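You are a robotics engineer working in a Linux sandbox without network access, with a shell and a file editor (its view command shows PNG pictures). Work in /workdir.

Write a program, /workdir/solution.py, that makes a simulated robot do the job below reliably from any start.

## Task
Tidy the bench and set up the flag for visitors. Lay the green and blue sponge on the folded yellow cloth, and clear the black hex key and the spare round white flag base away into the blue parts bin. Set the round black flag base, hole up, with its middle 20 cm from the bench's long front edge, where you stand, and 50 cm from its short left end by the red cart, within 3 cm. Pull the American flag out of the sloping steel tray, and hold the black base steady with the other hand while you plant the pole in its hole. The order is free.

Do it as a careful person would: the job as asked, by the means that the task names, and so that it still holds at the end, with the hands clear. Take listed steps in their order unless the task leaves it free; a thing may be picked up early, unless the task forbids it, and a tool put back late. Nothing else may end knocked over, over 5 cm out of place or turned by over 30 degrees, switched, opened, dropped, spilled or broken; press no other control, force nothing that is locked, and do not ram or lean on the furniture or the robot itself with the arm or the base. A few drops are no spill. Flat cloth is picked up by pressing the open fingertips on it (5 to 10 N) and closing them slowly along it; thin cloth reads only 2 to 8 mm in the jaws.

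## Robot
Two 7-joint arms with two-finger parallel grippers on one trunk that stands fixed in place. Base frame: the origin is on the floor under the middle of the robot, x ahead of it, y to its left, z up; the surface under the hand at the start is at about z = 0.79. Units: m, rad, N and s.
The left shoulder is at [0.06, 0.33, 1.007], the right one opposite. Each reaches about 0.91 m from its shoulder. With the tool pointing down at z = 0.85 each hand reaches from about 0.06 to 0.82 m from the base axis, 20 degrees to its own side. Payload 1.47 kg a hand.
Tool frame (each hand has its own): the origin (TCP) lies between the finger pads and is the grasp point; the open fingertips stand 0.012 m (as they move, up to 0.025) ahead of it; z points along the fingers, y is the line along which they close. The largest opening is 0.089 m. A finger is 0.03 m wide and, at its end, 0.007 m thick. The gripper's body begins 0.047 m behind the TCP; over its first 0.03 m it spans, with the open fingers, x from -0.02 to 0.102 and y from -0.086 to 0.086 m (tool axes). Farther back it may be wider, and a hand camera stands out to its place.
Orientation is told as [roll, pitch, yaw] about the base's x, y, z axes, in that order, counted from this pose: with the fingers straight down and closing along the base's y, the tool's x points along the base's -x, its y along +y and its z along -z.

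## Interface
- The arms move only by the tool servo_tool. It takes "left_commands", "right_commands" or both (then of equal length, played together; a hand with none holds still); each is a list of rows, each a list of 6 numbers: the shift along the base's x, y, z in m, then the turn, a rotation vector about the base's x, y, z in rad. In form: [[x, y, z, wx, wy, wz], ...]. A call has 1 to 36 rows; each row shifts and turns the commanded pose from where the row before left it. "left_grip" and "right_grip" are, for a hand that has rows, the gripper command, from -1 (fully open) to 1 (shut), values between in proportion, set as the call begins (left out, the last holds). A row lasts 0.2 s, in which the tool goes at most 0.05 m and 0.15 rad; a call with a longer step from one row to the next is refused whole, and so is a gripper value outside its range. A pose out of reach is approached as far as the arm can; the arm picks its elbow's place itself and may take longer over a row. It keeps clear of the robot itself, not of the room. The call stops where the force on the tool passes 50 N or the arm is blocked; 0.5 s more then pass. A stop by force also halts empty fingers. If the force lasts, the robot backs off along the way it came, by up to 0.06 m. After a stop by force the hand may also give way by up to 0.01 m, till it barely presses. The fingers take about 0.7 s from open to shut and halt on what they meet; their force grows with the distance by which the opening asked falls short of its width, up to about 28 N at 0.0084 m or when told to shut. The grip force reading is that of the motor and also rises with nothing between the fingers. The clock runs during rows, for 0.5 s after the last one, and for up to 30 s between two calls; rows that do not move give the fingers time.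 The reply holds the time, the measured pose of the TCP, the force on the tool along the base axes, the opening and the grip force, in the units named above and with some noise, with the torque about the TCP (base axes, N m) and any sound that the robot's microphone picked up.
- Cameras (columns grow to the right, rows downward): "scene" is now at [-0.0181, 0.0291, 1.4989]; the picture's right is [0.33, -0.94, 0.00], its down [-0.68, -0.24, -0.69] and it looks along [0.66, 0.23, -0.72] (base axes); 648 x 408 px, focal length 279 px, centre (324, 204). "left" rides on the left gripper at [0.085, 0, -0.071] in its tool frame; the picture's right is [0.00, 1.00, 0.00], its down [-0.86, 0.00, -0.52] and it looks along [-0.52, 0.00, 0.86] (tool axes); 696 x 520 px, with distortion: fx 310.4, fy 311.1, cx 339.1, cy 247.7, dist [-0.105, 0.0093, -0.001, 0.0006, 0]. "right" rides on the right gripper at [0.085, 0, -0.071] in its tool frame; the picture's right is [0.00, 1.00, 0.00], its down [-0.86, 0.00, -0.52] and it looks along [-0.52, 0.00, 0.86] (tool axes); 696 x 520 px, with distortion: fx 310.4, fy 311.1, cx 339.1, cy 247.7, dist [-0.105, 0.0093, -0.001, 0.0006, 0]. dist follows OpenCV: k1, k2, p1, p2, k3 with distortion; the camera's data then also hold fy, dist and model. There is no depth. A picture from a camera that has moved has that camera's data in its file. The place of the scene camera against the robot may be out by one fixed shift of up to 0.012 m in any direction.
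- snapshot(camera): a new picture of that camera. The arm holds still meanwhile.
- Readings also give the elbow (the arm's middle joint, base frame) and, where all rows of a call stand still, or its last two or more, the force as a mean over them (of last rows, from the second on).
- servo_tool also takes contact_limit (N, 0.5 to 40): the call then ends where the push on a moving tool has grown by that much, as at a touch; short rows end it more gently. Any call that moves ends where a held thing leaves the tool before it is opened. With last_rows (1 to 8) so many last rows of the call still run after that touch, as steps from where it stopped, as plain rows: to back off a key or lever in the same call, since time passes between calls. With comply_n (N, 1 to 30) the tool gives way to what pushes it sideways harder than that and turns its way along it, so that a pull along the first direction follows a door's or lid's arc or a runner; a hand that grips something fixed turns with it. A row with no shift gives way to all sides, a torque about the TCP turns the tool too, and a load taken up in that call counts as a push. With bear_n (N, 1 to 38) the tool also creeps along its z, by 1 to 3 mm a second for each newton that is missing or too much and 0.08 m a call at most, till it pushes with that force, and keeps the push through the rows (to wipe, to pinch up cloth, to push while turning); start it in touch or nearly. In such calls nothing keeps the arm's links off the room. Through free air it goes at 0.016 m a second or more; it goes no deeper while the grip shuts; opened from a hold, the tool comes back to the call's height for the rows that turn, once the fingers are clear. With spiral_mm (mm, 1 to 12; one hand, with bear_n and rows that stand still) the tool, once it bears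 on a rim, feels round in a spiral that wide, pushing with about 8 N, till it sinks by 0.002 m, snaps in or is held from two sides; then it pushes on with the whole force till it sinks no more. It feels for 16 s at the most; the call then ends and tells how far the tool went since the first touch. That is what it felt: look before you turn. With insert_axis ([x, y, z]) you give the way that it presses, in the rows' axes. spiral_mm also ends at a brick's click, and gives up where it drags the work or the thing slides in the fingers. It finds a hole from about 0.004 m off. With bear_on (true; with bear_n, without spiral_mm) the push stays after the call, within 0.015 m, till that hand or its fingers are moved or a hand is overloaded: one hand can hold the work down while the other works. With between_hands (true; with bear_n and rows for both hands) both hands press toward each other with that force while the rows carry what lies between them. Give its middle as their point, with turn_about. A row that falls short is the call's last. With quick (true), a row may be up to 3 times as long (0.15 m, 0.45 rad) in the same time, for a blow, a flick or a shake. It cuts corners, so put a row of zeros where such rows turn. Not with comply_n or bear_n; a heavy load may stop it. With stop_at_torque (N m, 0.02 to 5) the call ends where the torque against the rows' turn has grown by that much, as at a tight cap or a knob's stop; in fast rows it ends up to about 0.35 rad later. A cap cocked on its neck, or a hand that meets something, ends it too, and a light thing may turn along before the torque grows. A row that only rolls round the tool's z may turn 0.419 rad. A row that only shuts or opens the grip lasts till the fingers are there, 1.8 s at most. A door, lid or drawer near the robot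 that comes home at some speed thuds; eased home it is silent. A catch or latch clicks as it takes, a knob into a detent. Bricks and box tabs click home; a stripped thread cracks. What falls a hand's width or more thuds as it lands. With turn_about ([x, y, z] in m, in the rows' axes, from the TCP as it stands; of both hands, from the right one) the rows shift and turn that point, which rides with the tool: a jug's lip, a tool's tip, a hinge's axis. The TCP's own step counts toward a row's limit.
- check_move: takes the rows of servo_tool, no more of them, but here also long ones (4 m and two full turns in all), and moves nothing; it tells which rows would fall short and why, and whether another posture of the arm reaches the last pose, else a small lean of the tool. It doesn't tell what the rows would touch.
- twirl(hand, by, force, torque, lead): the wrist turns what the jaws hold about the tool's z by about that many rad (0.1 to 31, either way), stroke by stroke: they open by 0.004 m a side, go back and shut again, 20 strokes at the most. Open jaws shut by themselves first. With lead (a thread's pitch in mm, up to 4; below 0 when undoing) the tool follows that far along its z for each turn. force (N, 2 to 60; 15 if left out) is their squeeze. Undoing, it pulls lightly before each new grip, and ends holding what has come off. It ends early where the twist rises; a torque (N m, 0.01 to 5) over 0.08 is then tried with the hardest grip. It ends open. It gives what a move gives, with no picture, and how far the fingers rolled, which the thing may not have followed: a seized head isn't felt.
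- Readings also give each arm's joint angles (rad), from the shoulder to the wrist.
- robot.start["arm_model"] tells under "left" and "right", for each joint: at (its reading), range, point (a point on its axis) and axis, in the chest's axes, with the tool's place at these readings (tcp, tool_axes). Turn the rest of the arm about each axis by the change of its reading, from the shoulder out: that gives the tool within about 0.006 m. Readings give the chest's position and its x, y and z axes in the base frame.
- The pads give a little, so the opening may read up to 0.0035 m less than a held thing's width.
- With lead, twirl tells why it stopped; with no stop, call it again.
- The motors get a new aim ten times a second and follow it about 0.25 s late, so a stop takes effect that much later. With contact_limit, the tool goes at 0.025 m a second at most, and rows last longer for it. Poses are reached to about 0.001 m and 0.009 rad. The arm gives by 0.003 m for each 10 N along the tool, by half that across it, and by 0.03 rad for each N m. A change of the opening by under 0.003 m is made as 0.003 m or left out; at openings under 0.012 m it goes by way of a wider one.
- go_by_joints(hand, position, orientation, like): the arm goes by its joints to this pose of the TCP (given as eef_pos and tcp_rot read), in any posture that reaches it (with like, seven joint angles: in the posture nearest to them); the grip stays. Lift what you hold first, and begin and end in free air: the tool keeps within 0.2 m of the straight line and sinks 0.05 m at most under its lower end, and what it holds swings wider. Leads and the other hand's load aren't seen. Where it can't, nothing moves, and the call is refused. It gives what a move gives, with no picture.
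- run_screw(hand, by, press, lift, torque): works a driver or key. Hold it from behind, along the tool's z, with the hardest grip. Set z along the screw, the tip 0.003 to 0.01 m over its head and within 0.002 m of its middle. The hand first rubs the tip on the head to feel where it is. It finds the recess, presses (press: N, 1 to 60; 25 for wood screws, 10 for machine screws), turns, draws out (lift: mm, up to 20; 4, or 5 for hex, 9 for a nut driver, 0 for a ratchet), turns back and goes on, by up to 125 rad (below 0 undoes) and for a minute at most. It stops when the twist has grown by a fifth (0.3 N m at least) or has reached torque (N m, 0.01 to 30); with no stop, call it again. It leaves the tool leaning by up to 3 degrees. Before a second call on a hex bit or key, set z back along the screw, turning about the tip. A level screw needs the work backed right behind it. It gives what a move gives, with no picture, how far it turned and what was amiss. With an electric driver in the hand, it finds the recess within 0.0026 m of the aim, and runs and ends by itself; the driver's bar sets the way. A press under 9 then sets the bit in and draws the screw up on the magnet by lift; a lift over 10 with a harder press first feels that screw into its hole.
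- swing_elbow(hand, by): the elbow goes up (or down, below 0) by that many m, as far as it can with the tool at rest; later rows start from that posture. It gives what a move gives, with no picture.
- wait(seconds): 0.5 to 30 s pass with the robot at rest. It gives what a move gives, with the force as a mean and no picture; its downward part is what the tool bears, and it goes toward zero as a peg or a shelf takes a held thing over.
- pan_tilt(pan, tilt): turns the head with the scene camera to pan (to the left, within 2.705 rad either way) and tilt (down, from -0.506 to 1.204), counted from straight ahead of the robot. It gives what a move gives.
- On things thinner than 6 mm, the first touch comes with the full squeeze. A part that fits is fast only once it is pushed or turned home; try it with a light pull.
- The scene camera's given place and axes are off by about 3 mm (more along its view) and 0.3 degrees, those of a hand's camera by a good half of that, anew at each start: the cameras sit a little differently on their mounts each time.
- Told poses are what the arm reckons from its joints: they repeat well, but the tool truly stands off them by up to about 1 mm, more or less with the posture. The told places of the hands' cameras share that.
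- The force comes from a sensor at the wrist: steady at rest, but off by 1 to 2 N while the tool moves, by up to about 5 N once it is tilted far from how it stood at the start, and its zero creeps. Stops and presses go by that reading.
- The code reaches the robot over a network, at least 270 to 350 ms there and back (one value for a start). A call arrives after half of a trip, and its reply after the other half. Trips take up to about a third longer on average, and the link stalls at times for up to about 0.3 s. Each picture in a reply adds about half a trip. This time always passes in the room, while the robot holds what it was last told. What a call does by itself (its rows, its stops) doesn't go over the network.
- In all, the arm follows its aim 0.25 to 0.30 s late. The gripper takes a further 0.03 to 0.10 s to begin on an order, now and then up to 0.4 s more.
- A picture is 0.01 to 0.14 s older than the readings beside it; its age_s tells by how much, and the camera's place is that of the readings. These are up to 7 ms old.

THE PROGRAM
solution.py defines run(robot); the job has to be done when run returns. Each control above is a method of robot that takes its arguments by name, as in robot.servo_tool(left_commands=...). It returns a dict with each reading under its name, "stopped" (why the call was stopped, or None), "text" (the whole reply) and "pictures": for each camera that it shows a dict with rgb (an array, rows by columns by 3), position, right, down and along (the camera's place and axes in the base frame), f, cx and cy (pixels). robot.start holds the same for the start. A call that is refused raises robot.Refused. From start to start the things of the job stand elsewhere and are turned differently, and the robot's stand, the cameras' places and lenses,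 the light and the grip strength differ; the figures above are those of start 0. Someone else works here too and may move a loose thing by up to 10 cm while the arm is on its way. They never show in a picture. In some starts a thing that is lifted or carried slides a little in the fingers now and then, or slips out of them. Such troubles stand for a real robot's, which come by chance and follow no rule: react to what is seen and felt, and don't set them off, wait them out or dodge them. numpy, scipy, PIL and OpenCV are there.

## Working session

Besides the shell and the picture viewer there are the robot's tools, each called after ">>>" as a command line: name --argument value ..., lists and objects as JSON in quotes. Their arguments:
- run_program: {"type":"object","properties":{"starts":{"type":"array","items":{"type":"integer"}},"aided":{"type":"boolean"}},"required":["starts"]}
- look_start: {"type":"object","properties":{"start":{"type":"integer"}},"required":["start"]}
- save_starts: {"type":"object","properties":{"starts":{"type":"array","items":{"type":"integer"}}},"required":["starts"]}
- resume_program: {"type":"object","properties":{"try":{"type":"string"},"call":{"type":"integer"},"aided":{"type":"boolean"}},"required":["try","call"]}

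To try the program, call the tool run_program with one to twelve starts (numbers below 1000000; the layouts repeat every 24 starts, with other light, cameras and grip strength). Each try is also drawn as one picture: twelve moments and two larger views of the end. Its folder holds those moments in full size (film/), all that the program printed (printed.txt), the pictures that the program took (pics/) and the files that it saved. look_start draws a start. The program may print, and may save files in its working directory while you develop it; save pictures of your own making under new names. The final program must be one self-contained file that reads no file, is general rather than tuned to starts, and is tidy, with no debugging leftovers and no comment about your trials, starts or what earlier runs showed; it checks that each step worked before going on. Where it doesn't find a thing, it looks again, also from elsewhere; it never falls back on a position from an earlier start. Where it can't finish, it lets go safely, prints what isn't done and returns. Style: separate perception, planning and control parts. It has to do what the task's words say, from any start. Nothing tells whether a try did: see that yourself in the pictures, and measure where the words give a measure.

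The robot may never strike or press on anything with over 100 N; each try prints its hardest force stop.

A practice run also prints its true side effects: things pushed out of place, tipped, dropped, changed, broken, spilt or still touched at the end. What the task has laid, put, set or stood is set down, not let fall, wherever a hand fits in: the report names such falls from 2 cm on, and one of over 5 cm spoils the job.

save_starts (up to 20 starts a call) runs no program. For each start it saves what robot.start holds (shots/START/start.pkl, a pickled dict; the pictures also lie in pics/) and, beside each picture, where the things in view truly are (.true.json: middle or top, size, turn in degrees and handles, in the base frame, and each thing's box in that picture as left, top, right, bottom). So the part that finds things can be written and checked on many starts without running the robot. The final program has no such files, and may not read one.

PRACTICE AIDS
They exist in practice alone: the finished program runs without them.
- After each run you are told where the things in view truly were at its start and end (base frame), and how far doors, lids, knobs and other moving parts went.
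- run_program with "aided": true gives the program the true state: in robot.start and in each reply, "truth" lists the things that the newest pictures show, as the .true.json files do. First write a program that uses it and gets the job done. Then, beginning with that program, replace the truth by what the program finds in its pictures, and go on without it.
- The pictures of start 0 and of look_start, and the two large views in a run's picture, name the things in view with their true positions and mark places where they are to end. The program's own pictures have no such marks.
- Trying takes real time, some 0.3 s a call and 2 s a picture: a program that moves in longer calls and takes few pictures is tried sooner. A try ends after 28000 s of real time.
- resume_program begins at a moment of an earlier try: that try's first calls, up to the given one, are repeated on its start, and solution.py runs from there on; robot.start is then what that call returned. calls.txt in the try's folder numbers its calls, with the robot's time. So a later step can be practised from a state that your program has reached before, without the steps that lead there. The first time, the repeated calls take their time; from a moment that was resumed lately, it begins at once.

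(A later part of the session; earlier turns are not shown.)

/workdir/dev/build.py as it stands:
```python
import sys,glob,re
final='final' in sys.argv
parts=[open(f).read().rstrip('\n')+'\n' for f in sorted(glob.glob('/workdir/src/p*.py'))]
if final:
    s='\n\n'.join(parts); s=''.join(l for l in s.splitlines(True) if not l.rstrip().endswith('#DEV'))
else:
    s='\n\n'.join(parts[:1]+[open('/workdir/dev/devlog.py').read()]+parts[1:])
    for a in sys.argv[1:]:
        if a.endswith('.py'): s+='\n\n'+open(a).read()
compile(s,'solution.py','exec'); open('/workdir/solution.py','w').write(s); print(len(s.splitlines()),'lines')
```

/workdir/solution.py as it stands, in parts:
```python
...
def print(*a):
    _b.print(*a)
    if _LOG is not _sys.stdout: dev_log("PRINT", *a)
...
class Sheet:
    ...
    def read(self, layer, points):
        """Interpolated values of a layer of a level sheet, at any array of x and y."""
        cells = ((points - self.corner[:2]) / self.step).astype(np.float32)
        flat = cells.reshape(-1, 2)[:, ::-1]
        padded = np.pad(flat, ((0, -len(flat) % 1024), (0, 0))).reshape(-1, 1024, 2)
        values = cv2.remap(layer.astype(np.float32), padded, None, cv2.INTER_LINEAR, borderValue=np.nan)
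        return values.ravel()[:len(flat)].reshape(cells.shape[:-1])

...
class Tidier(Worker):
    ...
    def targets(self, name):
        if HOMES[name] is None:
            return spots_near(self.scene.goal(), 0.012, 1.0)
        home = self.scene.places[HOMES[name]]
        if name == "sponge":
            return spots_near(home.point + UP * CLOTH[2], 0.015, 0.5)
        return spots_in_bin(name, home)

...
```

```bash
cd /workdir && cat src/p1_shapes.py; sed -n 1,200p src/p2_perception.py
```

```text
"""Tidy the bench and plant the flag with a two-armed robot.

The parts, in order: shapes (sizes of the things, the furniture and the hands), perception
(pictures to places), planning (places to arm postures and paths), control (guarded moves)
and the job itself. Lengths are in m, angles in rad, forces in N, all in the base frame.
"""
import copy
import heapq
import itertools
from contextlib import suppress
from dataclasses import dataclass, field, replace

import cv2
import numpy as np
from numpy.lib.stride_tricks import sliding_window_view
from scipy.spatial import ConvexHull
from scipy.spatial.transform import Rotation

# ======================================================================================
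# Shapes
# ======================================================================================

BENCH_Z = 0.79
BENCH_DEPTH, BENCH_LENGTH = 0.76, 1.38
EDGE_TRIM = np.array([0.005, -0.009])
BENCH_COLOUR = np.array([1.04, 1.0, 0.88])
GOAL_ON_BENCH = (0.20, -0.50) + EDGE_TRIM

SPONGE = (0.089, 0.060, 0.032)
CLOTH = (0.123, 0.123, 0.018)
BIN = (0.150, 0.100, 0.065)
BLOCK = (0.055, 0.075, 0.027)
SCALE = (0.215, 0.165, 0.022)
PIN_HEIGHT = 0.105
KEY_LONG, KEY_SHORT, KEY_THICK = 0.0925, 0.0335, 0.005
DISC_RADIUS, DISC_THICK = 0.036, 0.005
BOSS_RADIUS, BOSS_HEIGHT, BOSS_TAPER = 0.009, 0.032, 0.3
HOLE_DEPTH = 0.025
POLE_LENGTH, POLE_BARE, POLE_RADIUS = 0.278, 0.151, 0.0025
POLE_GRIP = 0.10
FULL_OPENING = 0.089
CAMERA_AT = np.array([0.085, 0.0, -0.071])

UP = np.array([0.0, 0.0, 1.0])
TOOL_DOWN = np.diag([-1.0, 1.0, -1.0])
SIDES = ("left", "right")
HOMES = {"sponge": "cloth", "key": "bin", "white": "bin", "black": None}
THIN = ("key", "flag")
SUPPORTS = {"cloth": (CLOTH[2],), "bin": (0.004, 0.014, 0.024)}


def unit(v):
    v = np.asarray(v, float)
    return v / np.linalg.norm(v, axis=-1, keepdims=True)


def turn(vector):
    return Rotation.from_rotvec(vector).as_matrix()


def turn_between(start, end):
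    """Rotation vector that takes the axes `start` to the axes `end`."""
    return Rotation.from_matrix(end @ np.swapaxes(start, -1, -2)).as_rotvec()


def align(a, b):
    """Shortest rotation that takes the direction a to the direction b."""
    axis = np.cross(a, b)
    size = np.linalg.norm(axis)
    return turn(axis / size * np.arctan2(size, a @ b)) if size > 1e-9 else np.eye(3)


def heading(angle):
    return np.array([np.cos(angle), np.sin(angle), 0.0])


def wrap(angle, period=2 * np.pi):
    return (angle + period / 2) % period - period / 2


def tool_axes(yaw, pitch=0.0, roll=0.0):
    """Fingers down, the camera behind them along the heading yaw; pitch swings them ahead."""
    return turn(UP * yaw) @ turn([0, -pitch, 0]) @ turn([roll, 0, 0]) @ TOOL_DOWN


def box(xs, ys, zs):
    return np.array(list(itertools.product(xs, ys, zs)), float)


def block(size):
    return box((-size[0] / 2, size[0] / 2), (-size[1] / 2, size[1] / 2), (0, size[2]))


def ring(radius, z, count=12):
    a = np.arange(count) * 2 * np.pi / count
    return np.c_[radius * np.cos(a), radius * np.sin(a), np.full(count, z)]


def half_spaces(points):
    return np.unique(ConvexHull(points).equations.round(5), axis=0)


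@dataclass
class Place:
    """Where a thing lies: the point under its middle, its turn, and how well it was seen."""
    point: np.ndarray
    yaw: float = 0.0
    quality: float = 1.0
    form: object = None

    def to_base(self, local):
        return np.asarray(local, float) @ turn(UP * self.yaw).T + self.point

    def to_local(self, points):
        return (np.asarray(points, float) - self.point) @ turn(UP * self.yaw)

    def distance(self, other):
        return float(np.linalg.norm((self.point - other.point)[:2]))


@dataclass
class Pole:
    """The flag's pole: its bare end, the direction from there to the flag, and the side to which that flies."""
    tip: np.ndarray
    axis: np.ndarray
    fly: np.ndarray

    @classmethod
    def lying(cls, place):
        """The pole level, with the spot at which it is gripped over a place."""
        return cls(place.to_base((-POLE_GRIP, 0, POLE_RADIUS)), heading(place.yaw), heading(place.yaw + np.pi / 2))

    def at(self, distance):
        return self.tip + np.multiply.outer(distance, self.axis)

    def out_of(self, point, axes):
        """The pole, given in a tool's frame, in the base frame."""
        return Pole(axes @ self.tip + point, axes @ self.axis, axes @ self.fly)

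    def into(self, point, axes):
        return Pole((self.tip - point) @ axes, self.axis @ axes, self.fly @ axes)

    def spheres(self):
        along = np.linspace(0.004, POLE_LENGTH, 24)
        return np.c_[self.at(along), np.where(along > POLE_BARE, 0.012, 0.004)]

    def parts(self):
        """The convex parts of the pole and of the room that its cloth may take."""
        hem = [self.at(height) + 0.12 * turn(self.axis * a) @ self.fly
               for height in (0.09, 0.2) for a in (-0.65, 0, 0.65)]
        cores = self.at(np.array([0, POLE_LENGTH])), np.vstack([self.at(np.array([POLE_BARE, POLE_LENGTH])), hem])
        return [(core[:, None] + box(*[(-0.004, 0.004)] * 3)).reshape(-1, 3) for core in cores]


# Convex parts in each thing's own frame. The bin's low front wall is at its +x end.
BIN_WALLS = [box((-0.075, 0.075), (0.045, 0.050), (0, BIN[2])),
             box((-0.075, 0.075), (-0.050, -0.045), (0, BIN[2])),
             box((-0.075, -0.061), (-0.050, 0.050), (0, BIN[2])),
             box((0.069, 0.075), (-0.050, 0.050), (0, 0.035))]
BASE_PARTS = [np.vstack([ring(DISC_RADIUS, 0), ring(DISC_RADIUS, DISC_THICK + 0.002)]),
              np.vstack([ring(0.013, DISC_THICK, 8), ring(BOSS_RADIUS, BOSS_HEIGHT, 8)])]
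PARTS = {"sponge": [block(SPONGE)], "cloth": [block(CLOTH)], "bin": BIN_WALLS,
         "white": BASE_PARTS, "black": BASE_PARTS, "scale": [block(SCALE)],
         "block": [block(BLOCK), box((0.006, 0.028), (-0.036, 0.036), (0, PIN_HEIGHT))]}

# Fixed furniture in the bench's frame: the origin is its front left corner, x runs from
# the front edge to the back and y to the left, so the top lies at negative y.
TRAY = [np.vstack([box((0.440, 0.78), (-0.285,), (0, 0.205)),
                   box((0.440, 0.78), (0.135,), (0, 0.095))]),
        np.array([(x, y, z + dz) for dz in (0, 0.038) for x, y, z in (
            (0.441, -0.27, 0.143), (0.443, -0.317, 0.156), (0.487, -0.375, 0.171),
            (0.71, -0.44, 0.190), (0.78, -0.39, 0.176), (0.78, -0.27, 0.143))])]
SURROUNDS = [box((0.527, 0.541), (-0.19, -0.162), (0, 0.23)),
             box((0.56, 0.574), (-0.125, -0.035), (0, 0.215)),
             box((0.46, 0.474), (0.048, 0.125), (0, 0.167)),
             box((0.35, 0.85), (0.0, 0.45), (0, 0.06)),
             box((0.35, 0.78), (-1.20, -0.88), (0, 0.13)),
             box((0.22, 0.78), (-1.45, -1.17), (0, 0.33))]
TRAY_HEIGHT = 0.18
OVER_TRAY = box((0.43, 0.58), (-0.33, -0.08), (0.14, 0.46))
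LOW_OVER_BENCH = box((0.0, 0.6), (-0.9, 0.0), (0.0, 0.21))
TRAY_TOP_CORNER, TRAY_NORMAL, TRAY_FLY = (0.48, -0.275, 0.155), (0.0, 0.259, 0.966), (0.8, 0.6, 0.0)

# The robot's own stand and head, in the base frame.
TRUNK = [box((-0.15, 0.17), (-0.45, 0.45), (0.0, 0.76)), box((-0.10, 0.06), (-0.07, 0.11), (0.7, 1.58)),
         box((-0.01, 0.13), (0.26, 0.40), (0.7, 0.88)), box((-0.01, 0.13), (-0.40, -0.26), (0.7, 0.88))]


def parts_of(name, place, margin=0.0):
    """The convex parts of a thing where it lies, each widened by the margin."""
    if name == "sponge":
        parts = [block(place.form)]
    elif name == "key":
        half, thick = KEY_LONG / 2, KEY_THICK / 2
        parts = [box((-half, half), (-thick, thick), (0, KEY_THICK)),
                 box((half - thick, half + thick), (0, place.form * KEY_SHORT), (0, KEY_THICK))]
    else:
        parts = PARTS[name]
    if margin:
        parts = [(part[:, None] + ring(margin, 0, 4)).reshape(-1, 3) for part in parts]
    return [place.to_base(part) for part in parts]


def fingertip(opening):
    """How far the fingertips stand ahead of the TCP."""
    return float(np.interp(opening, (0, 0.022, 0.044, 0.067, 0.089),
                           (0.0245, 0.0252, 0.0235, 0.0194, 0.0123)))


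def finger_spheres(opening):
    tip, half = fingertip(opening), opening / 2
    spheres = []
    for s in (-1, 1):
        spheres += [(x, s * (half + 0.003), tip - 0.004, 0.004) for x in (-0.011, 0, 0.011)]
        spheres += [(x, s * (half + 0.006), tip - back, 0.007)
                    for x in (-0.008, 0.008) for back in (0.015, 0.030)]
    return np.array(spheres)


def palm_spheres(opening):
    """Links, body, camera and flange of a hand, as rows of x, y, z and radius."""
    tip = fingertip(opening)
    joint = np.array([opening / 2 + 0.009, tip - 0.044])
    knuckle = np.array([np.interp(opening, (0, 0.044, 0.089), (0.045, 0.064, 0.078)),
                        tip - np.interp(opening, (0, 0.044, 0.089), (0.064, 0.071, 0.077))])
    links = [joint + t * (knuckle - joint) for t in (0, 0.33, 0.67, 1)]
    spheres = [(0, s * y, z, 0.009) for s in (-1, 1) for y, z in links]
    spheres += [(x, y, -0.058, 0.012) for x in (-0.009, 0.019) for y in np.linspace(-0.04, 0.04, 5)]
    spheres += [(0.004, y, -0.078, 0.029) for y in (-0.026, 0, 0.026)]
    spheres += [(0.001, y, z, r) for y in (-0.014, 0.014) for z, r in ((-0.105, 0.035), (-0.135, 0.038))]
    spheres += [(0, 0, -0.175, 0.044), (0, 0.046, -0.162, 0.013), (0, -0.046, -0.162, 0.013),
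                (-0.042, 0, -0.091, 0.018), (-0.042, 0, -0.108, 0.018),
                (0.055, 0, -0.107, 0.009), (0.091, 0, -0.080, 0.019)]
    return np.array(spheres)


def carry(spheres, point, axes):
    """Spheres given in a tool's frame, in the base frame."""
    return np.c_[spheres[:, :3] @ axes.T + point, spheres[:, 3]]


# ======================================================================================
# Perception
# ======================================================================================

class View:
    """One picture with its camera, and which of its pixels nothing is known to hide."""
    COARSE = 4

    def __init__(self, picture, spheres=(), gains=1.0):
        rgb = np.float32(picture["rgb"] * gains)
        self.rgb = np.minimum(np.where(picture["rgb"] > 250, rgb.max(-1, keepdims=True), rgb), 255)
        self.position = np.asarray(picture["position"], float)
        u, _, vt = np.linalg.svd(np.array([picture[k] for k in ("right", "down", "along")], float))
        self.axes = u @ vt
        self.focal = np.array([picture["f"], picture.get("fy", picture["f"])], float)
        self.centre = np.array([picture["cx"], picture["cy"]], float) - 0.5
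        self.dist = np.array(picture.get("dist", np.zeros(5)), float)
        rows, cols = (np.arange(n // self.COARSE) * self.COARSE + 1.5 for n in self.rgb.shape[:2])
        self.coarse_rays = self.rays(np.stack(np.meshgrid(cols, rows), -1))
        self.clear = np.ones(self.coarse_rays.shape[:2], bool)
        self.hide(spheres)
        self.tone, self.glare = None, None

    def distort(self, xy):
        k1, k2, p1, p2, k3 = self.dist
        x, y = xy[..., 0], xy[..., 1]
        r2 = x * x + y * y
        gain = 1 + r2 * (k1 + r2 * (k2 + r2 * k3))
        return np.stack([x * gain + 2 * p1 * x * y + p2 * (r2 + 2 * x * x),
                         y * gain + p1 * (r2 + 2 * y * y) + 2 * p2 * x * y], -1)

    def rays(self, pixels):
        seen = (np.asarray(pixels, float) - self.centre) / self.focal
        xy = seen.copy()
        for _ in range(15):
            xy += seen - self.distort(xy)
        return unit(np.concatenate([xy, np.ones_like(xy[..., :1])], -1) @ self.axes)

    def project(self, points):
        local = (np.asarray(points, float) - self.position) @ self.axes.T
        xy = np.clip(local[..., :2] / np.maximum(local[..., 2:], 1e-3), -3, 3)
        pixels = self.distort(xy) * self.focal + self.centre
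        return np.where(local[..., 2:] > 1e-3, pixels, -1e3)

    def cast(self, points, z):
        """Where the lines of sight through these points meet the level z."""
        sight = np.asarray(points, float) - self.position
        return self.position + sight * (z - self.position[2]) / np.minimum(sight[..., 2:], -1e-4)

    def hide(self, spheres):
        for sphere in spheres:
            to = sphere[:3] - self.position
            if to @ to > sphere[3] ** 2:
                self.clear &= self.coarse_rays @ to < np.sqrt(to @ to - sphere[3] ** 2)

    def behind(self, solids):
        """A copy in which these solids, too, hide what lies behind them."""
        other = copy.copy(self)
        for planes in solids:
            rate = self.coarse_rays @ planes[:, :3].T + 1e-9
            hit = -(planes[:, :3] @ self.position + planes[:, 3]) / rate
            enter = np.where(rate < 0, hit, 0).max(-1)
            other.clear = other.clear & (enter > np.where(rate > 0, hit, np.inf).min(-1))
        return other

    def coarse(self, layers):
        return cv2.resize(layers, self.clear.shape[::-1], interpolation=cv2.INTER_AREA)

    def shows(self, on_bench):
        """Which coarse pixels have a clear line of sight to the bench."""
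        return self.clear & on_bench(self.cast(self.position + self.coarse_rays, BENCH_Z))

    def gains(self, on_bench):
        """The gains that undo the camera's colour cast: they give the bench's commonest colour its true value."""
        colours = self.coarse(self.rgb)[self.shows(on_bench)] + 1
        if len(colours) < 50:
            return 1.0
        colours = (colours / colours[:, 1:2])[::1 + len(colours) // 500]
        alike = np.abs(colours[:, None] / colours - 1).max(2) < 0.03
        return BENCH_COLOUR / np.median(colours[alike[np.argmax(alike.sum(1))]], axis=0)

    def balance(self, on_bench, solids=()):
        """Sets tone: log brightness, redness and blueness of each pixel against the bench, where these solids
        don't hide that; and glare: the brightness from which on a pixel is washed out."""
        tone = np.log(self.rgb + 8)
        tone = np.stack([tone.mean(-1), tone[..., 0] - tone[..., 1], tone[..., 2] - tone[..., 1]], -1)
        small, past = self.coarse(tone), self.behind(solids)
        grey = (past.clear & (np.abs(small[..., 1] - 0.02) < 0.16) & (np.abs(small[..., 2] + 0.08) < 0.2)
                & (small[..., 0] < np.log(185)))
        top = grey & past.shows(on_bench)
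        chosen = top if top.sum() > 150 else grey
        neutral = np.median(small[chosen], axis=0) if chosen.any() else np.float32((4.6, 0.04, -0.12))
        self.tone, self.glare = tone - neutral, np.log(230) - neutral[0]
        return self

    def sample(self, points):
        """Tone at a sheet (rows, columns, 3) of points, and which of them are in sight."""
        pixels = self.project(points).astype(np.float32)
        tone = cv2.remap(self.tone, pixels, None, cv2.INTER_LINEAR, borderMode=cv2.BORDER_REPLICATE)
        clear = cv2.remap(self.clear.astype(np.uint8), (pixels - 1.5) / self.COARSE, None, cv2.INTER_NEAREST)
        return tone, clear > 0

    def is_dazzled(self):
        return np.mean(self.rgb.min(-1) > 245) > 0.2

    def sees(self, points):
        return float(self.sample(np.reshape(points, (1, -1, 3)))[1].mean())


class Sheet:
    """A picture laid onto a plane, whose two axes run along the rows and the columns."""

    def __init__(self, view, corner, axes, size, step):
        self.view, self.corner, self.axes, self.step = view, corner, np.array(axes, float), step
        rows, cols = (np.arange(0, length, step) for length in size)
        self.points = corner + rows[:, None, None] * self.axes[0] + cols[None, :, None] * self.axes[1]
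        tone, self.clear = view.sample(self.points)
        self.light, self.red, self.blue = (np.ascontiguousarray(tone[..., i]) for i in range(3))
        self.tint = cv2.blur(self.blue - self.red, (3, 3))

    @classmethod
    def level(cls, view, area, z, step):
        """The level z over an area, without the parts that are seen too flatly."""
        sheet = cls(view, np.r_[area[0][:2], z], np.eye(3)[:2], area[1][:2] - area[0][:2], step)
        sheet.clear &= unit(view.position - sheet.points)[..., 2] > 0.3
        return sheet

    @classmethod
    def facing(cls, view, middle, along, size, step):
        """A plane through a point that holds the direction `along` and faces the camera."""
        axes = np.array([unit(along), unit(np.cross(along, middle - view.position))])
        return cls(view, middle - np.array(size) / 2 @ axes, axes, size, step)

    def cells(self, points):
        """Row and column in which points appear."""
        normal = np.cross(*self.axes)
        depth = (self.corner - self.view.position) @ normal
        sight = np.asarray(points, float) - self.view.position
        hits = self.view.position + sight / np.maximum(sight @ normal / depth, 0.05)[..., None]
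        return (hits - self.corner) @ self.axes.T / self.step

    def read(self, layer, points):
        """Interpolated values of a layer of a level sheet, at any array of x and y."""
        cells = ((points - self.corner[:2]) / self.step).astype(np.float32)
        flat = cells.reshape(-1, 2)[:, ::-1]
        padded = np.pad(flat, ((0, -len(flat) % 1024), (0, 0))).reshape(-1, 1024, 2)
        values = cv2.remap(layer.astype(np.float32), padded, None, cv2.INTER_LINEAR, borderValue=np.nan)
        return values.ravel()[:len(flat)].reshape(cells.shape[:-1])

    def outline(self, parts):
        """Mask of what the convex parts cover."""
        mask = np.zeros(self.clear.shape, np.uint8)
        for part in parts:
            cells = np.clip(self.cells(part)[:, ::-1], -3000, 3000)
            cv2.fillConvexPoly(mask, cv2.convexHull(np.round(cells * 16).astype(np.int32)), 1, shift=4)
        return mask > 0

    def blobs(self, mask, least_area):
        """Middles of the patches of a mask, the largest first."""
        mask = cv2.morphologyEx(mask.astype(np.uint8), cv2.MORPH_OPEN, square(3))
        _, _, stats, middles = cv2.connectedComponentsWithStats(mask)
        order = 1 + np.argsort(-stats[1:, cv2.CC_STAT_AREA])
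        return [self.corner + middles[i][::-1] * self.step @ self.axes for i in order
                if stats[i, cv2.CC_STAT_AREA] * self.step ** 2 >= least_area]

    def over(self, bench, margin=0.0):
        """Which cells have the bench's top behind them."""
        return on_top(bench, self.view.cast(self.points, BENCH_Z), margin)


def around(point, reach):
    return np.asarray(point[:2]) - reach, np.asarray(point[:2]) + reach


def widen(area, by):
    return area[0] - by, area[1] + by


def within(area, points):
    return np.all((points[..., :2] >= area[0]) & (points[..., :2] <= area[1]), -1)


def ramp(values, low, high):
    return np.clip((values - low) / (high - low), 0, 1)


def square(side):
    return np.ones((side, side), np.uint8)


def narrow_peaks(layer, width):
    """How far a layer rises over its surroundings, in features of less than this many cells across."""
    return cv2.morphologyEx(layer, cv2.MORPH_TOPHAT, cv2.getStructuringElement(cv2.MORPH_ELLIPSE, (width, width)))


def mean_seen(values, least):
    """Mean along the last axis of the values that aren't nan, filled up with zeros to the least count."""
    return np.nansum(values, -1) / np.maximum(np.isfinite(values).sum(-1), least)
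```

```bash
cd /workdir && sed -n 200,776p src/p2_perception.py | cut -c1-130 | head -c 29500
```

```text
def climb(score, start, steps, halvings, moves=25):
    """Pattern search for the highest score."""
    best, steps = np.array(start, float), np.array(steps, float)
    top = score(best)
    for _ in range(halvings + 1):
        for _ in range(moves):
            tries = best + np.vstack([np.diag(steps), -np.diag(steps)])
            scores = [score(t) for t in tries]
            if max(scores) <= top:
                break
            best, top = tries[int(np.argmax(scores))], max(scores)
        steps /= 2
    return best, top


def on_top(bench, points, margin=0.0):
    local = bench.to_local(points)
    return ((local[..., 0] > margin) & (local[..., 0] < BENCH_DEPTH - margin)
            & (local[..., 1] < -margin) & (local[..., 1] > margin - BENCH_LENGTH))


def in_front(points):
    """Where the bench's top is, however the robot stands at it."""
    return (np.abs(points[..., 0] - 0.56) < 0.14) & (np.abs(points[..., 1]) < 0.4)


def work_area(bench):
    corners = bench.to_base(box((-0.07, 0.74), (0.07, -1.0), (0,)))
    return corners.min(0)[:2], corners.max(0)[:2]


def find_bench(views):
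    """The bench's front left corner and its turn, from where its grey top gives way to floor."""
    sheets = [Sheet.level(view, np.array([(0.0, -0.7), (1.0, 1.15)]), BENCH_Z, 0.002) for view in views]
    rims = []
    for sheet in sheets:
        red, blue = (cv2.blur(layer, (3, 3)) for layer in (sheet.red, sheet.blue))
        top = (np.abs(red) < 0.09) & (np.abs(blue) < 0.12) & (np.abs(sheet.light) < 0.6) & sheet.clear
        rims.append((sheet, top, ((blue > 0.2) | (red > 0.3)) & sheet.clear))

    def edge_points(outward):
        shift = tuple(int(n) for n in -np.array(outward))
        found = []
        for sheet, top, beyond in rims:
            inside = np.all([np.roll(top, [-k * n for n in shift], (0, 1)) for k in (4, 8, 14, 22)], 0)
            outside = np.all([np.roll(beyond, [k * n for n in shift], (0, 1)) for k in (1, 3, 5)], 0)
            found.append(sheet.points[inside & outside & ~beyond][:, :2])
        return np.vstack(found)

    def strongest_line(points, angles):
        bins = np.arange(-1.5, 1.5, 0.002)
        votes = [np.convolve(np.histogram(points @ heading(a)[:2], bins)[0], np.ones(5), "same") for a in angles]
        i, j = np.unravel_index(np.argmax(votes), np.shape(votes))
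        offsets = points @ heading(angles[i])[:2]
        near = np.abs(offsets - bins[j]) < 0.008
        return angles[i], offsets[near]

    yaw, front = strongest_line(edge_points((-1, 0)), np.radians(np.arange(-20, 20.1, 0.25)))
    _, left = strongest_line(edge_points((0, 1)), [yaw + np.pi / 2])
    if len(front) < 100 or len(left) < 50:
        return None
    corner = (np.median(front) + 0.002) * heading(yaw) + (np.median(left) - 0.002) * heading(yaw + np.pi / 2)
    return Place(corner + UP * BENCH_Z, yaw)


def is_yellow(sheet):
    washed_out = (sheet.blue < -0.08) & (sheet.light > sheet.view.glare - 0.2)
    strong = (sheet.blue < -0.6) | (sheet.blue < -0.2) & (sheet.light > 0.15)
    return (strong | washed_out) & (sheet.red < -0.25 * sheet.blue - 0.03) & (sheet.red > -0.3)


def is_wood(sheet):
    return (sheet.blue < -0.14) & (sheet.red > -0.1 * sheet.blue) & (sheet.red < 0.55) & (sheet.light > -0.35)


def is_slate(sheet):
    return (cv2.blur(sheet.blue - 0.3 * sheet.light, (3, 3)) > 0.1) & (sheet.blue < 0.3) & (sheet.red > -0.15)


def is_green(sheet):
    return (sheet.red < -0.17) & (sheet.blue < 0.08)


def is_blue(sheet):
    return (sheet.blue > 0.25) & (sheet.red < -0.12)


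def is_sponge(sheet):
    return is_green(sheet) | (sheet.red < -0.2)


def plain_votes(colour):
    return lambda sheet, bench: colour(sheet) * 2.0 - 1


def cloth_votes(sheet, bench):
    return np.where(is_yellow(sheet), 1.0, is_sponge(sheet) * sheet.over(bench) - 1.0)


def bin_votes(sheet, bench):
    carpet = ~sheet.over(bench, 0.004) & is_blue(sheet) & (sheet.blue < 0.56)
    return np.where(carpet | (sheet.light > 0.55), 0.0, is_blue(sheet) * 2.0 - 1)


def sponge_votes(sheet, bench):
    carpet = ~sheet.over(bench, 0.004) & is_blue(sheet)
    return np.where(carpet, 0.0, is_sponge(sheet) * 2.0 - 1)


@dataclass
class ColouredFinder:
    """Finds a thing by laying its outline on votes: 1 for it, -1 against it, 0 unknown."""
    colour: object
    votes: object
    shapes: dict
    least_area: float
    yaws: object
    least_quality: float
    least_rating: float = 0.6

    def fit(self, view, bench, start, yaws, step):
        """The best place near `start`; its quality is the agreement, given with the share in sight."""
        parts = self.shapes[start.form]
        corners = np.vstack(parts)
        middle = start.point + UP * corners[:, 2].max() / 2
        size = 2 * np.linalg.norm(corners, axis=1).max() + 0.1
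        sheet = Sheet.facing(view, middle, np.cross(middle - view.position, view.axes[0]), (size, size), 0.0015)
        votes = self.votes(sheet, bench) * sheet.clear

        def place_at(state):
            return replace(start, point=np.r_[state[:2], start.point[2]], yaw=state[2])

        def mask(state):
            return sheet.outline([place_at(state).to_base(part) for part in parts])

        def score(state):
            return float(votes[mask(state)].sum())

        states = sorted(((*start.point[:2], yaw) for yaw in yaws), key=score, reverse=True)
        fits = [climb(score, state, (step, step, 12 * step), 3, 25 if len(yaws) > 1 else 1) for state in states[:4]]
        state = max(fits, key=lambda fit: fit[1])[0]
        inside = mask(state)
        rim = (cv2.dilate(inside.astype(np.uint8), square(13)) > 0) & ~inside
        agree, against = (votes[inside] > 0).sum(), (votes[inside] < 0).sum() + (votes[rim] > 0).sum()
        in_sight = (votes[inside] != 0).mean() if inside.any() else 0.0
        return replace(place_at(state), quality=agree / max(agree + against, 1)), in_sight

    def find(self, view, bench, area, z):
        height = np.vstack(next(iter(self.shapes.values())))[:, 2].max()
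        sheet = Sheet.level(view, area, z + height / 2, 0.003)
        best = None
        for seed in sheet.blobs(self.colour(sheet) & sheet.clear & sheet.over(bench), self.least_area)[:3]:
            for rank, form in enumerate(self.shapes):
                place, in_sight = self.fit(view, bench, Place(np.r_[seed[:2], z], form=form),
                                           bench.yaw + np.array(self.yaws), 0.008)
                place.quality *= min(1.0, 1.3 * in_sight) - 0.05 * bool(rank)
                if best is None or place.quality > best.quality:
                    best = place
                if place.quality > 0.85:
                    break
        return best

    def rate(self, view, bench, place):
        fitted, in_sight = self.fit(view, bench, place, [place.yaw], 0.003)
        return fitted.quality if in_sight > 0.15 else None


@dataclass
class DiscFinder:
    """Finds a flag base as a circle along which `strength` is greater inside than outside."""
    strength: object
    contrast: float
    least_quality: float
    least_rating: float = 0.33

    def rings(self, sheet, layer, centres, offsets):
        """The layer, in units of the least contrast, along circles that lie so far outside the rim."""
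        circle = ring(1, 0, 32)[:, :2]
        return [sheet.read(layer, centres[..., None, :] + (DISC_RADIUS + r) * circle) / self.contrast for r in offsets]

    def search(self, view, bench, area, z, least_seen):
        step = 0.001 if np.ptp(area, axis=0).max() < 0.4 else 0.0015
        sheet = Sheet.level(view, widen(area, 0.05), z + DISC_THICK / 2, step)
        layer = np.where(sheet.clear, cv2.blur(self.strength(sheet), (3, 3)), np.nan)

        def score(centres):
            *inside, near, far = self.rings(sheet, layer, centres, (-0.0035, -0.0015, 0.0005, 0.005, 0.011))
            shading = 1.3 * np.fmax(near - far, 0)
            return mean_seen(np.clip(np.max(inside, 0) - near - shading, -1, 1), least_seen)

        def sharpness(centre):
            inside, outside = self.rings(sheet, layer, centre, (-0.0018, 0.0018))
            return np.nansum(np.clip(inside - outside, -1, 2))

        filled = cv2.blur(np.nan_to_num(np.minimum(layer, 2 * self.contrast)), (int(0.05 / step),) * 2)
        likely = (filled > 0.2 * self.contrast) & within(area, sheet.points) & on_top(bench, sheet.points)
        centres = sheet.points[::2, ::2][likely[::2, ::2]][:, :2]
        if not len(centres):
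            return None
        centre, _ = climb(sharpness, centres[np.argmax(score(centres))], (0.002, 0.002), 3, 4)
        return Place(np.r_[centre, z], 0.0, float(score(centre)))

    def find(self, view, bench, area, z):
        return self.search(view, bench, area, z, 24)

    def rate(self, view, bench, place):
        if view.sees(place.to_base(ring(DISC_RADIUS, DISC_THICK))) < 0.3:
            return None
        found = self.search(view, bench, around(place.point, 0.007), place.point[2], 8)
        return found.quality if found else 0.0


def darkness(sheet):
    colourful = (np.abs(sheet.red) > 0.2) | (np.abs(sheet.blue - 0.05) > 0.27)
    return np.where(colourful, -0.1, 2.5 * sheet.blue - sheet.light)


def whiteness(sheet):
    return sheet.light - 1.5 * (np.abs(sheet.blue - 0.07) + np.abs(sheet.red))


class KeyFinder:
    """Finds the hex key as a dark L, by stations that stand out from both their sides: ten on the long arm
    and three on the short one; four more, beyond its ends, must not. Its place is the middle of the long arm,
    with yaw toward the bend; its form is 1, or -1 if it lies mirrored."""
    least_quality, least_rating = 0.8, 0.5

    def __init__(self):
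        half = KEY_LONG / 2
        stations = np.array([(a, 0) for a in np.linspace(0.004 - half, half - 0.012, 10)]
                            + [(half, b) for b in (0.012, 0.020, KEY_SHORT - 0.005)]
                            + [(-half - 0.01, 0), (half + 0.012, 0), (half, KEY_SHORT + 0.01), (half, -0.011)])
        across = 0.007 * np.array([(0, 1)] * 10 + [(1, 0)] * 3 + [(0, 1)] * 2 + [(1, 0)] * 2)
        self.probes = np.stack([stations, stations + across, stations - across])

    def layer(self, view, area, z):
        """A sheet, and a layer of it in which the key is a ridge."""
        sheet = Sheet.level(view, widen(area, 0.07), z + KEY_THICK / 2, 0.001)
        colour = np.maximum(np.abs(sheet.red) - 0.15, 0) + np.maximum(-sheet.blue - 0.12, 0)
        return sheet, cv2.blur(1.5 * np.clip(sheet.blue, -0.15, 0.15) - sheet.light - 2 * colour, (3, 3))

    def ridges(self, sheet, layer, centres, yaw, form):
        """How far each station stands out from both its sides; nan where it is hidden."""
        points = centres[..., None, None, :] + (self.probes * (1, form)) @ turn(UP * yaw)[:2, :2].T
        middle, left, right = np.moveaxis(sheet.read(layer, points), -2, 0)
        tints = sheet.read(sheet.tint, points[..., 1:, :, :])
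        unlike = 0.5 * np.abs(left - right) + np.maximum(np.ptp(tints, axis=-2) - 0.08, 0)
        return middle - np.maximum(left, right) - unlike

    def score(self, sheet, layer, centres, yaw, form, full=0.15):
        r = np.clip(self.ridges(sheet, layer, centres, yaw, form) / full, -0.5, 1)
        return (0.6 * mean_seen(r[..., :10], 7) + 0.4 * mean_seen(r[..., 10:13], 2.5)
                - 0.4 * mean_seen(np.maximum(r[..., 13:], 0), 4))

    def find(self, view, bench, area, z):
        sheet, layer = self.layer(view, area, z)
        thin = narrow_peaks(layer, 13)
        crest = (thin > 0.12) & (thin >= cv2.dilate(thin, square(3)) * 0.97)
        layer = np.where(sheet.clear, layer, np.nan)
        centres = sheet.points[crest & sheet.clear & within(area, sheet.points) & on_top(bench, sheet.points, 0.005)]
        if not len(centres):
            return None
        centres = centres[np.unique(np.round(centres / 0.002), axis=0, return_index=True)[1], :2]
        centres = centres[np.argsort(-sheet.read(thin, centres))[:2500]]
        leads = []
        for yaw, form in itertools.product(np.radians(np.arange(0, 360, 4)), (1, -1)):
            scores = self.score(sheet, layer, centres, yaw, form)
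            leads.append((scores.max(), *centres[np.argmax(scores)], yaw, form))
        found = []
        for _, x, y, yaw, form in sorted(leads, reverse=True)[:5]:
            state, _ = climb(lambda s, f=form: self.score(sheet, layer, s[:2], s[2], f, 0.6),
                             (x, y, yaw), (0.002, 0.002, 0.03), 2)
            quality = float(self.score(sheet, layer, state[:2], state[2], form))
            found.append(Place(np.r_[state[:2], z], state[2], quality, form))
        return max(found, key=lambda place: place.quality)

    def rate(self, view, bench, place):
        sheet, layer = self.layer(view, around(place.point, 0.0), place.point[2])
        centres = place.to_base(box((0,), np.linspace(-0.006, 0.006, 13), (0,)))[:, :2]
        ridges = np.vstack([self.ridges(sheet, np.where(sheet.clear, layer, np.nan), centres, place.yaw + slant,
                                        place.form)[:, :10] for slant in (-0.05, 0, 0.05)])
        if np.isfinite(ridges).sum(1).max() < 3:
            return None
        return float(mean_seen(np.clip(ridges / 0.1, -0.5, 1), 3).max())


def plane_through(a, b, c):
    normal = unit(np.cross(b - a, c - a))
    return np.r_[normal, -normal @ a]


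def nearest_in(planes, point):
    """The point nearest to the given one that lies in all these planes."""
    planes = np.array(planes)
    return point - np.linalg.pinv(planes[:, :3], 0.05) @ (planes[:, :3] @ point + planes[:, 3])


def pole_in(planes, guess):
    """The pole nearest to the guess that lies in all these planes."""
    tip, upper = (nearest_in(planes, guess.at(distance)) for distance in (0.0, POLE_GRIP))
    return replace(guess, tip=tip, axis=unit(upper - tip))


def sideways_slope(layer):
    return cv2.Sobel(cv2.GaussianBlur(layer, (0, 0), 0.8, sigmaY=1.5), cv2.CV_32F, 1, 0) / 8


def rod_strength(sheet):
    """How much each cell looks like the middle of a beige rod that runs down the sheet."""
    edges = np.hypot(sideways_slope(sheet.light), 2 * sideways_slope(sheet.blue))
    half = int(round(POLE_RADIUS / sheet.step))
    light, red, blue = (cv2.blur(layer, (half + 2, 7)) for layer in (sheet.light, sheet.red, sheet.blue))
    beige = np.maximum(ramp(-blue, -0.05, 0.12), 0.7 * ramp(light - sheet.view.glare, -0.08, 0.02))
    beige *= ramp(0.25 - np.abs(red - 0.06), 0, 0.1) * ramp(blue, -0.7, -0.5)
    both = np.sqrt(np.roll(edges, half, 1) * np.roll(edges, -half, 1))
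    return (beige * both / (both + 0.04)).astype(np.float32)


def sight_pole(view, guess, span, reach, lean):
    """The plane in which a camera sees the bare pole, or None. It is sought over a span of its
    length, within a reach to each side of the guess and within a lean against it."""
    sheet = Sheet.facing(view, guess.at(np.mean(span)), guess.axis, (span[1] - span[0], 2 * reach), 0.0005)
    strength = np.where(sheet.clear, rod_strength(sheet) - 0.15, 0).astype(np.float32)
    rows = np.arange(len(strength), dtype=np.float32)[:, None]
    from_middle = rows - rows.mean()

    def along(layer, columns, slope):
        cells = np.broadcast_arrays(np.float32(columns + slope * from_middle), rows)
        return cv2.remap(layer, np.dstack(cells), None, cv2.INTER_CUBIC)

    slopes = np.arange(-lean, lean, 2 / len(rows))
    sums = np.array([along(strength, np.arange(strength.shape[1]), slope).sum(0) for slope in slopes])
    best, column = np.unravel_index(np.argmax(sums), sums.shape)
    (column, slope), total = climb(lambda line: along(strength, *line).sum(), (column, slopes[best]),
                                   (0.5, 1 / len(rows)), 3)
    seen = along(sheet.clear.astype(np.float32), column, slope).sum()
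    dev_log("pole line", "rival", round(float(np.delete(sums, np.arange(max(int(column) - 16, 0), min(int(column) + 16, sums.shape
    if total * sheet.step < 0.008 or total < 0.2 * seen:
        return None
    ends = [sheet.corner + np.array([rows.mean() + s, column + slope * s]) * sheet.step @ sheet.axes for s in (-50, 50)]
    return plane_through(view.position, *ends)


def with_tip(view, pole):
    """The pole with its end where the camera sees it end, or None if that isn't in sight."""
    sheet = Sheet.facing(view, pole.tip, pole.axis, (0.11, 0.02), 0.0005)
    strength = rod_strength(sheet)[:, 18:23].max(1)
    full = np.percentile(strength, 80)
    row = np.argmin(np.cumsum((strength - 0.55 * full) * sheet.clear[:, 20]))
    dev_log("tip", round(float(full), 2), round((row + 1) * sheet.step - 0.055, 4), "".join(str(int(min(s, 0.99) * 10)) if c else 
    if full < 0.2 or not 6 < row < len(strength) - 20 or not sheet.clear[row - 6:row + 12, 20].all():
        return None
    sight = abs(unit(view.position - pole.tip) @ pole.axis)
    near_rim = POLE_RADIUS * sight / np.sqrt(1 - sight ** 2)
    return replace(pole, tip=pole.at((row + 1) * sheet.step - 0.055 + near_rim))


def find_swung_pole(view, before, point, axes):
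    """The pole in a hand at this pose, however it has swung and slid between the pads; None if it isn't seen."""
    pads, pinched = np.r_[axes[:, 1], -axes[:, 1] @ point], point + 0.011 * axes[:, 2]
    for angle in sorted(np.arange(-2, 9) * 0.3, key=abs):
        guess = replace(before, tip=before.tip - pinched).out_of(pinched, turn(axes[:, 1] * angle))
        plane = sight_pole(view, guess, (0.0, 0.07), 0.025, 0.2)
        if plane is not None and abs(plane[:3] @ pinched + plane[3]) < 0.03:
            pole = with_tip(view, pole_in([pads, plane], guess))
            if pole:
                return pole
    return None


def sight_base(view, place, reach):
    """The upright plane through the camera, within a reach of the place, that mirrors a flag base's edges best."""
    sheet = Sheet.facing(view, place.point + UP * 0.015, UP, (0.17, 0.13), 0.0004)
    near = sheet.outline(parts_of("black", place, 0.003 + reach)[:1]) & sheet.clear
    smooth = cv2.GaussianBlur(sheet.light, (0, 0), 0.8, sigmaY=1.5)
    edges = (cv2.Sobel(smooth, cv2.CV_32F, 1, 0) + 1j * cv2.Sobel(smooth, cv2.CV_32F, 0, 1)) * near
    rows, columns = np.nonzero(near)
    weights = np.abs(np.cos(np.angle(edges[rows, columns])))

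    def likeness(span):
        pairs = -edges[rows, columns] * edges[rows, (span - columns) % near.shape[1]]
        return np.sum(weights * np.sqrt(np.abs(pairs)) * np.maximum(np.cos(np.angle(pairs)), 0) ** 4)

    spans = near.shape[1] - 1 + np.arange(-int(2 * reach / sheet.step), int(2 * reach / sheet.step) + 1)
    scores = np.array([likeness(span) for span in spans])
    best = 1 + np.argmax(scores[1:-1])
    before, peak, after = scores[best - 1:best + 2]
    span = spans[best] + np.clip(0.5 * (after - before) / (2 * peak - before - after + 1e-9), -1, 1)
    middle = sheet.corner + span / 2 * sheet.step * sheet.axes[1]
    dev_log("base line", round(span / 2 * sheet.step - 0.065, 4), "peak", round(peak / (np.median(scores) + 1e-9), 2))  #DEV
    return plane_through(view.position, middle, middle + UP)


def stripiness(sheet):
    """How densely reddish lines and pale gaps lie together round each cell."""
    red = cv2.blur(sheet.red, (2, 2))
    lines = (narrow_peaks(red, 13) > 0.08) & (sheet.red > 0.13) & (sheet.blue > -0.12 - 0.3 * sheet.red)
    gaps = (narrow_peaks(-red, 13) > 0.08) & (sheet.light > 0.15) & (np.abs(sheet.blue - 0.05) < 0.25)
    return np.minimum(*(cv2.blur(np.float32(mask & sheet.clear), (21, 21)) for mask in (lines, gaps)))


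class FlagSight:
    """What a view shows of the fallen flag: its stripes, and off the tray its gold top and thin pale lines."""

    def __init__(self, view, scene):
        bench, past_tray = scene.bench, view.behind(scene.tray)
        sheet = self.sheet = Sheet.level(view, widen(work_area(bench), 0.2), BENCH_Z + 0.03, 0.0015)
        striped, clear = stripiness(sheet), sheet.clear & past_tray.sample(sheet.points)[1]
        weakest_colour = sheet.light - (sheet.red + sheet.blue) / 3 + np.minimum(np.minimum(sheet.red, sheet.blue), 0)
        bench_edge = sheet.over(bench, -0.008) & ~sheet.over(bench, 0.008)
        pale = narrow_peaks(weakest_colour, 11) * ((striped < 0.1) & (np.abs(sheet.red) < 0.25) & ~bench_edge)
        gold = narrow_peaks(ramp(-sheet.blue, 0.4, 0.7) * (np.abs(sheet.red - 0.31) < 0.28), 17)
        self.marks = [np.where(clear, mark, np.nan) for mark in (
            ramp(pale, 0.1, 0.35), cv2.dilate(gold, square(4)), cv2.dilate(ramp(striped, 0.1, 0.2), square(31)))]
        self.stripes, self.lines = None, []
        for middle in sheet.blobs(striped > 0.15, 0.0006)[:1]:
            crests = (pale > 0.2) & (pale > 0.8 * cv2.dilate(pale, square(3))) & clear
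            self.lines = self.planes_along(crests & within(around(middle, 0.3), sheet.points))
            self.stripes = middle if past_tray.sees(middle) else view.cast(middle, BENCH_Z + TRAY_HEIGHT)

    def planes_along(self, crests):
        """The planes through the camera that hold the longest straight runs of these cells."""
        sheet, planes = self.sheet, []
        runs = cv2.HoughLinesP(crests.astype(np.uint8), 1, np.pi / 360, 20, minLineLength=25, maxLineGap=12)
        ends = [] if runs is None else sheet.corner + runs.reshape(-1, 2, 2)[..., ::-1] * sheet.step @ sheet.axes
        cells = sheet.points[crests]
        for a, b in sorted(ends, key=lambda pair: -np.linalg.norm(pair[0] - pair[1])):
            if all(np.abs(np.array([a, b]) @ plane[:3] + plane[3]).max() > 0.004 for plane in planes):
                offsets, along = cells - (a + b) / 2, unit(b - a)
                near = cells[(np.abs(offsets @ np.cross(UP, along)) < 0.004)
                             & (np.abs(offsets @ along) < np.linalg.norm(b - a) / 2 + 0.01)]
                middle = near.mean(0)
                along = np.linalg.svd(near - middle, full_matrices=False)[2][0]
                planes.append(plane_through(sheet.view.position, middle, middle + along))
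        return planes[:20]

    def rate(self, line, stations):
        """How well the flag fits, with its stations begun at each point of a line that is spaced like them."""
        spots = self.sheet.view.cast(line, self.sheet.corner[2])[:, :2]
        pale, gold, striped = (sliding_window_view(self.sheet.read(mark, spots), len(stations)) for mark in self.marks)
        bare = mean_seen(pale[:, (stations > 0) & (stations < POLE_BARE)], 30)
        beyond = mean_seen(pale[:, stations < -0.003], 4)
        top = mean_seen(gold[:, stations > POLE_LENGTH - 0.021], 4)
        cloth = mean_seen(striped[:, (stations > POLE_BARE) & (stations < POLE_BARE + 0.05)], 8)
        return (bare + 0.5 * top - 0.4 * beyond) * (0.4 + 0.6 * cloth)


def find_stripes(sights):
    """Where the lines of sight to the stripes meet."""
    return nearest_in([plane_through(sight.sheet.view.position, sight.stripes, sight.stripes + aside)
                       for sight in sights for aside in np.eye(3)[:2]], sights[0].stripes)


def find_fallen_flag(sights):
    """The pole, at any slope, that fits two or more sights best; None unless it fits them well."""
    stripes, stations = find_stripes(sights), np.arange(-0.021, POLE_LENGTH, 0.003)
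    best, pole = 0.0, None
    for one, two in itertools.combinations(sights, 2):
        for a, b, sign in itertools.product(one.lines, two.lines, (1, -1)):
            middle, axis = nearest_in([a, b], stripes), sign * unit(np.cross(a[:3], b[:3]) + 1e-9)
            if abs(a[:3] @ b[:3]) > 0.95 or np.linalg.norm(middle - stripes) > 0.14 or axis[2] < -0.45:
                continue
            line = middle + np.arange(-0.36, 0.22, 0.003)[:, None] * axis
            scores = sum(sight.rate(line, stations) for sight in sights)
            tips = line[:len(scores)] - stations[0] * axis
            lowest = tips[:, 2] + min(axis[2] * POLE_LENGTH, 0) - BENCH_Z
            scores *= (lowest > -0.012) & (lowest < 0.06)
            if scores.max() > best:
                aside = unit(np.cross(UP, axis))
                best, pole = scores.max(), Pole(tips[np.argmax(scores)], axis,
                                                aside if aside @ (stripes - middle) > 0 else -aside)
    dev_log("fallen fit", len(sights), round(float(best), 2), [len(s.lines) for s in sights]); pole and dev_pole("fallen", pole)  
    return pole if best > 1.9 + 0.2 * len(sights) else None


SPONGE_FORMS = (SPONGE, (SPONGE[0], SPONGE[2], SPONGE[1]), (SPONGE[1], SPONGE[2], SPONGE[0]))
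FINDERS = {
    "bin": ColouredFinder(is_blue, bin_votes, {None: BIN_WALLS + [block((0.14, 0.09, 0.005))]},
                          0.004, np.arange(24) * np.pi / 12, 0.72),
    "cloth": ColouredFinder(is_yellow, cloth_votes, {None: PARTS["cloth"]}, 0.003, np.arange(6) * np.pi / 12, 0.65),
    "block": ColouredFinder(is_wood, plain_votes(is_wood), {None: PARTS["block"][:1]}, 0.002, (-0.2, 0, 0.2), 0.45),
    "scale": ColouredFinder(is_slate, plain_votes(is_slate), {None: PARTS["scale"]}, 0.012, (-0.15, 0, 0.15), 0.68),
    "sponge": ColouredFinder(is_sponge, sponge_votes, {form: [block(form)] for form in SPONGE_FORMS},
                             0.0012, np.arange(12) * np.pi / 12, 0.8),
    "white": DiscFinder(whiteness, 0.4, 0.7),
    "black": DiscFinder(darkness, 0.14, 0.6),
    "key": KeyFinder()}


def best_of(places):
    return max(filter(None, places), key=lambda place: place.quality, default=None)


class Scene:
    """What is known of the bench and of the things on it."""

    def __init__(self, bench):
        self.bench = bench
        self.places = {}
        self.flag_solids = [bench.to_base(OVER_TRAY)]
        self.tray = [half_spaces(bench.to_base(part)) for part in TRAY]
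        self.surrounds = [half_spaces(bench.to_base(part)) for part in SURROUNDS]
        self.trunk = [half_spaces(part) for part in TRUNK]

    def goal(self):
        return self.bench.to_base((*GOAL_ON_BENCH, 0))

    def upright_in_tray(self):
        """A pole that stands square on the tray's upper end: where to begin looking for the flag."""
        return Pole(np.array(TRAY_TOP_CORNER), unit(TRAY_NORMAL), np.array(TRAY_FLY)).out_of(
            self.bench.point, turn(UP * self.bench.yaw))

    def normal_under(self, point):
        """Which way the surface faces that a point lies on or over: the tray's or the bench's."""
        x, _, z = self.bench.to_local(point)
        return turn(UP * self.bench.yaw) @ unit(TRAY_NORMAL) if x > TRAY[0][0, 0] and z > 0.08 else UP

    def lies_on(self, support, point, margin=0.0):
        if support not in self.places:
            return False
        size = {"cloth": CLOTH, "bin": BIN}[support]
        return bool(np.all(np.abs(self.places[support].to_local(point)[:2]) < np.array(size[:2]) / 2 - margin))

    def is_home(self, name, neatly=False):
        """Whether a thing lies where the job wants it."""
        point = self.places[name].point
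        if HOMES[name] is None:
            return np.linalg.norm((point - self.goal())[:2]) < 0.018
        margin = 0.03 + 0.012 * neatly if name == "sponge" else 0.005
        return self.lies_on(HOMES[name], point, margin) and not self.on_edge(name)

    def on_edge(self, name):
        return name == "sponge" and self.places[name].form != SPONGE

    def green_side(self, view):
        """The level direction in which the green face of a sponge on edge looks."""
        place = self.places["sponge"]
        sheet = Sheet.level(view, around(place.point, 0.06), place.point[2] + place.form[2], 0.0015)
        near = sheet.clear & sheet.outline([place.to_base(block(np.add(place.form, (0, 0.01, 0))))])
        across = place.to_local(sheet.points)[..., 1]
        green, blue = (np.mean([0, *across[near & colour(sheet)]]) for colour in (is_green, is_blue))
        return heading(place.yaw + np.copysign(np.pi / 2, green - blue))

    def things(self, without=(), margin=0.0):
        return [half_spaces(part) for name, place in self.places.items() if name not in without
                for part in parts_of(name, place, margin)]

    def solids(self, without=()):
        flag = [] if "flag" in without else [half_spaces(part) for part in self.flag_solids]
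        return self.tray + self.surrounds + self.trunk * ("trunk" not in without) + self.things(without) + flag

    def masked(self, name, view):
        """The view without the furniture and the other things, which could hide this one or be taken for it."""
        harmless = (name, "cloth", "key") + ("bin",) * (name == "white")
        return view.behind(self.tray + self.surrounds + self.things(harmless, 0.005))

    def find_in(self, name, view, area):
        """A sighting in one view; where that falls on the cloth or the bin, one at that height."""
        finder, view = FINDERS[name], self.masked(name, view)
        place = finder.find(view, self.bench, area, BENCH_Z)
        for support, heights in SUPPORTS.items() if place and name in HOMES else ():
            points = [view.cast(place.point, BENCH_Z + height) for height in heights]
            if self.lies_on(support, points[0]):
                return best_of(finder.find(view, self.bench, around(point, 0.05), point[2]) for point in points)
        return place

    def find(self, name, views, area=None):
        """The best sighting of a thing in these views, or None."""
        place = best_of(self.find_in(name, view, work_area(self.bench) if area is None 
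```

```bash
cd /workdir && cp -r src /tmp/src_bak_k && python3 dev/build.py final && wc -l solution.py && awk 'length>120' solution.py | head; grep -n "dev_\|DEV\|truth\|open(" solution.py | head; python3 -m pyflakes solution.py 2>&1 | head; python3 - <<'E'
import ast,re,collections
s=open('solution.py').read()
t=ast.parse(s)
names=set()
for n in ast.walk(t):
    if isinstance(n,(ast.FunctionDef,ast.ClassDef)): names.add(n.name)
for n in t.body:
    if isinstance(n,ast.Assign):
        for x in ast.walk(n.targets[0]):
            if isinstance(x,ast.Name): names.add(x.id)
for nm in sorted(names):
    if len(re.findall(r'\b'+nm+r'\b',s))<2: print('unused',nm)
E
grep -n "#" solution.py | head -40
```

```text
2680 lines
2680 solution.py
python3.13: No module named pyflakes
19:# ======================================================================================
20:# Shapes
21:# ======================================================================================
155:# Convex parts in each thing's own frame. The bin's low front wall is at its +x end.
166:# Fixed furniture in the bench's frame: the origin is its front left corner, x runs from
167:# the front edge to the back and y to the left, so the top lies at negative y.
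184:# The robot's own stand and head, in the base frame.
242:# ======================================================================================
243:# Perception
244:# ======================================================================================
1015:# ======================================================================================
1016:# Planning
1017:# ======================================================================================
1682:# ======================================================================================
1683:# Control
1684:# ======================================================================================
1834:# ======================================================================================
1835:# The job
1836:# ======================================================================================
```

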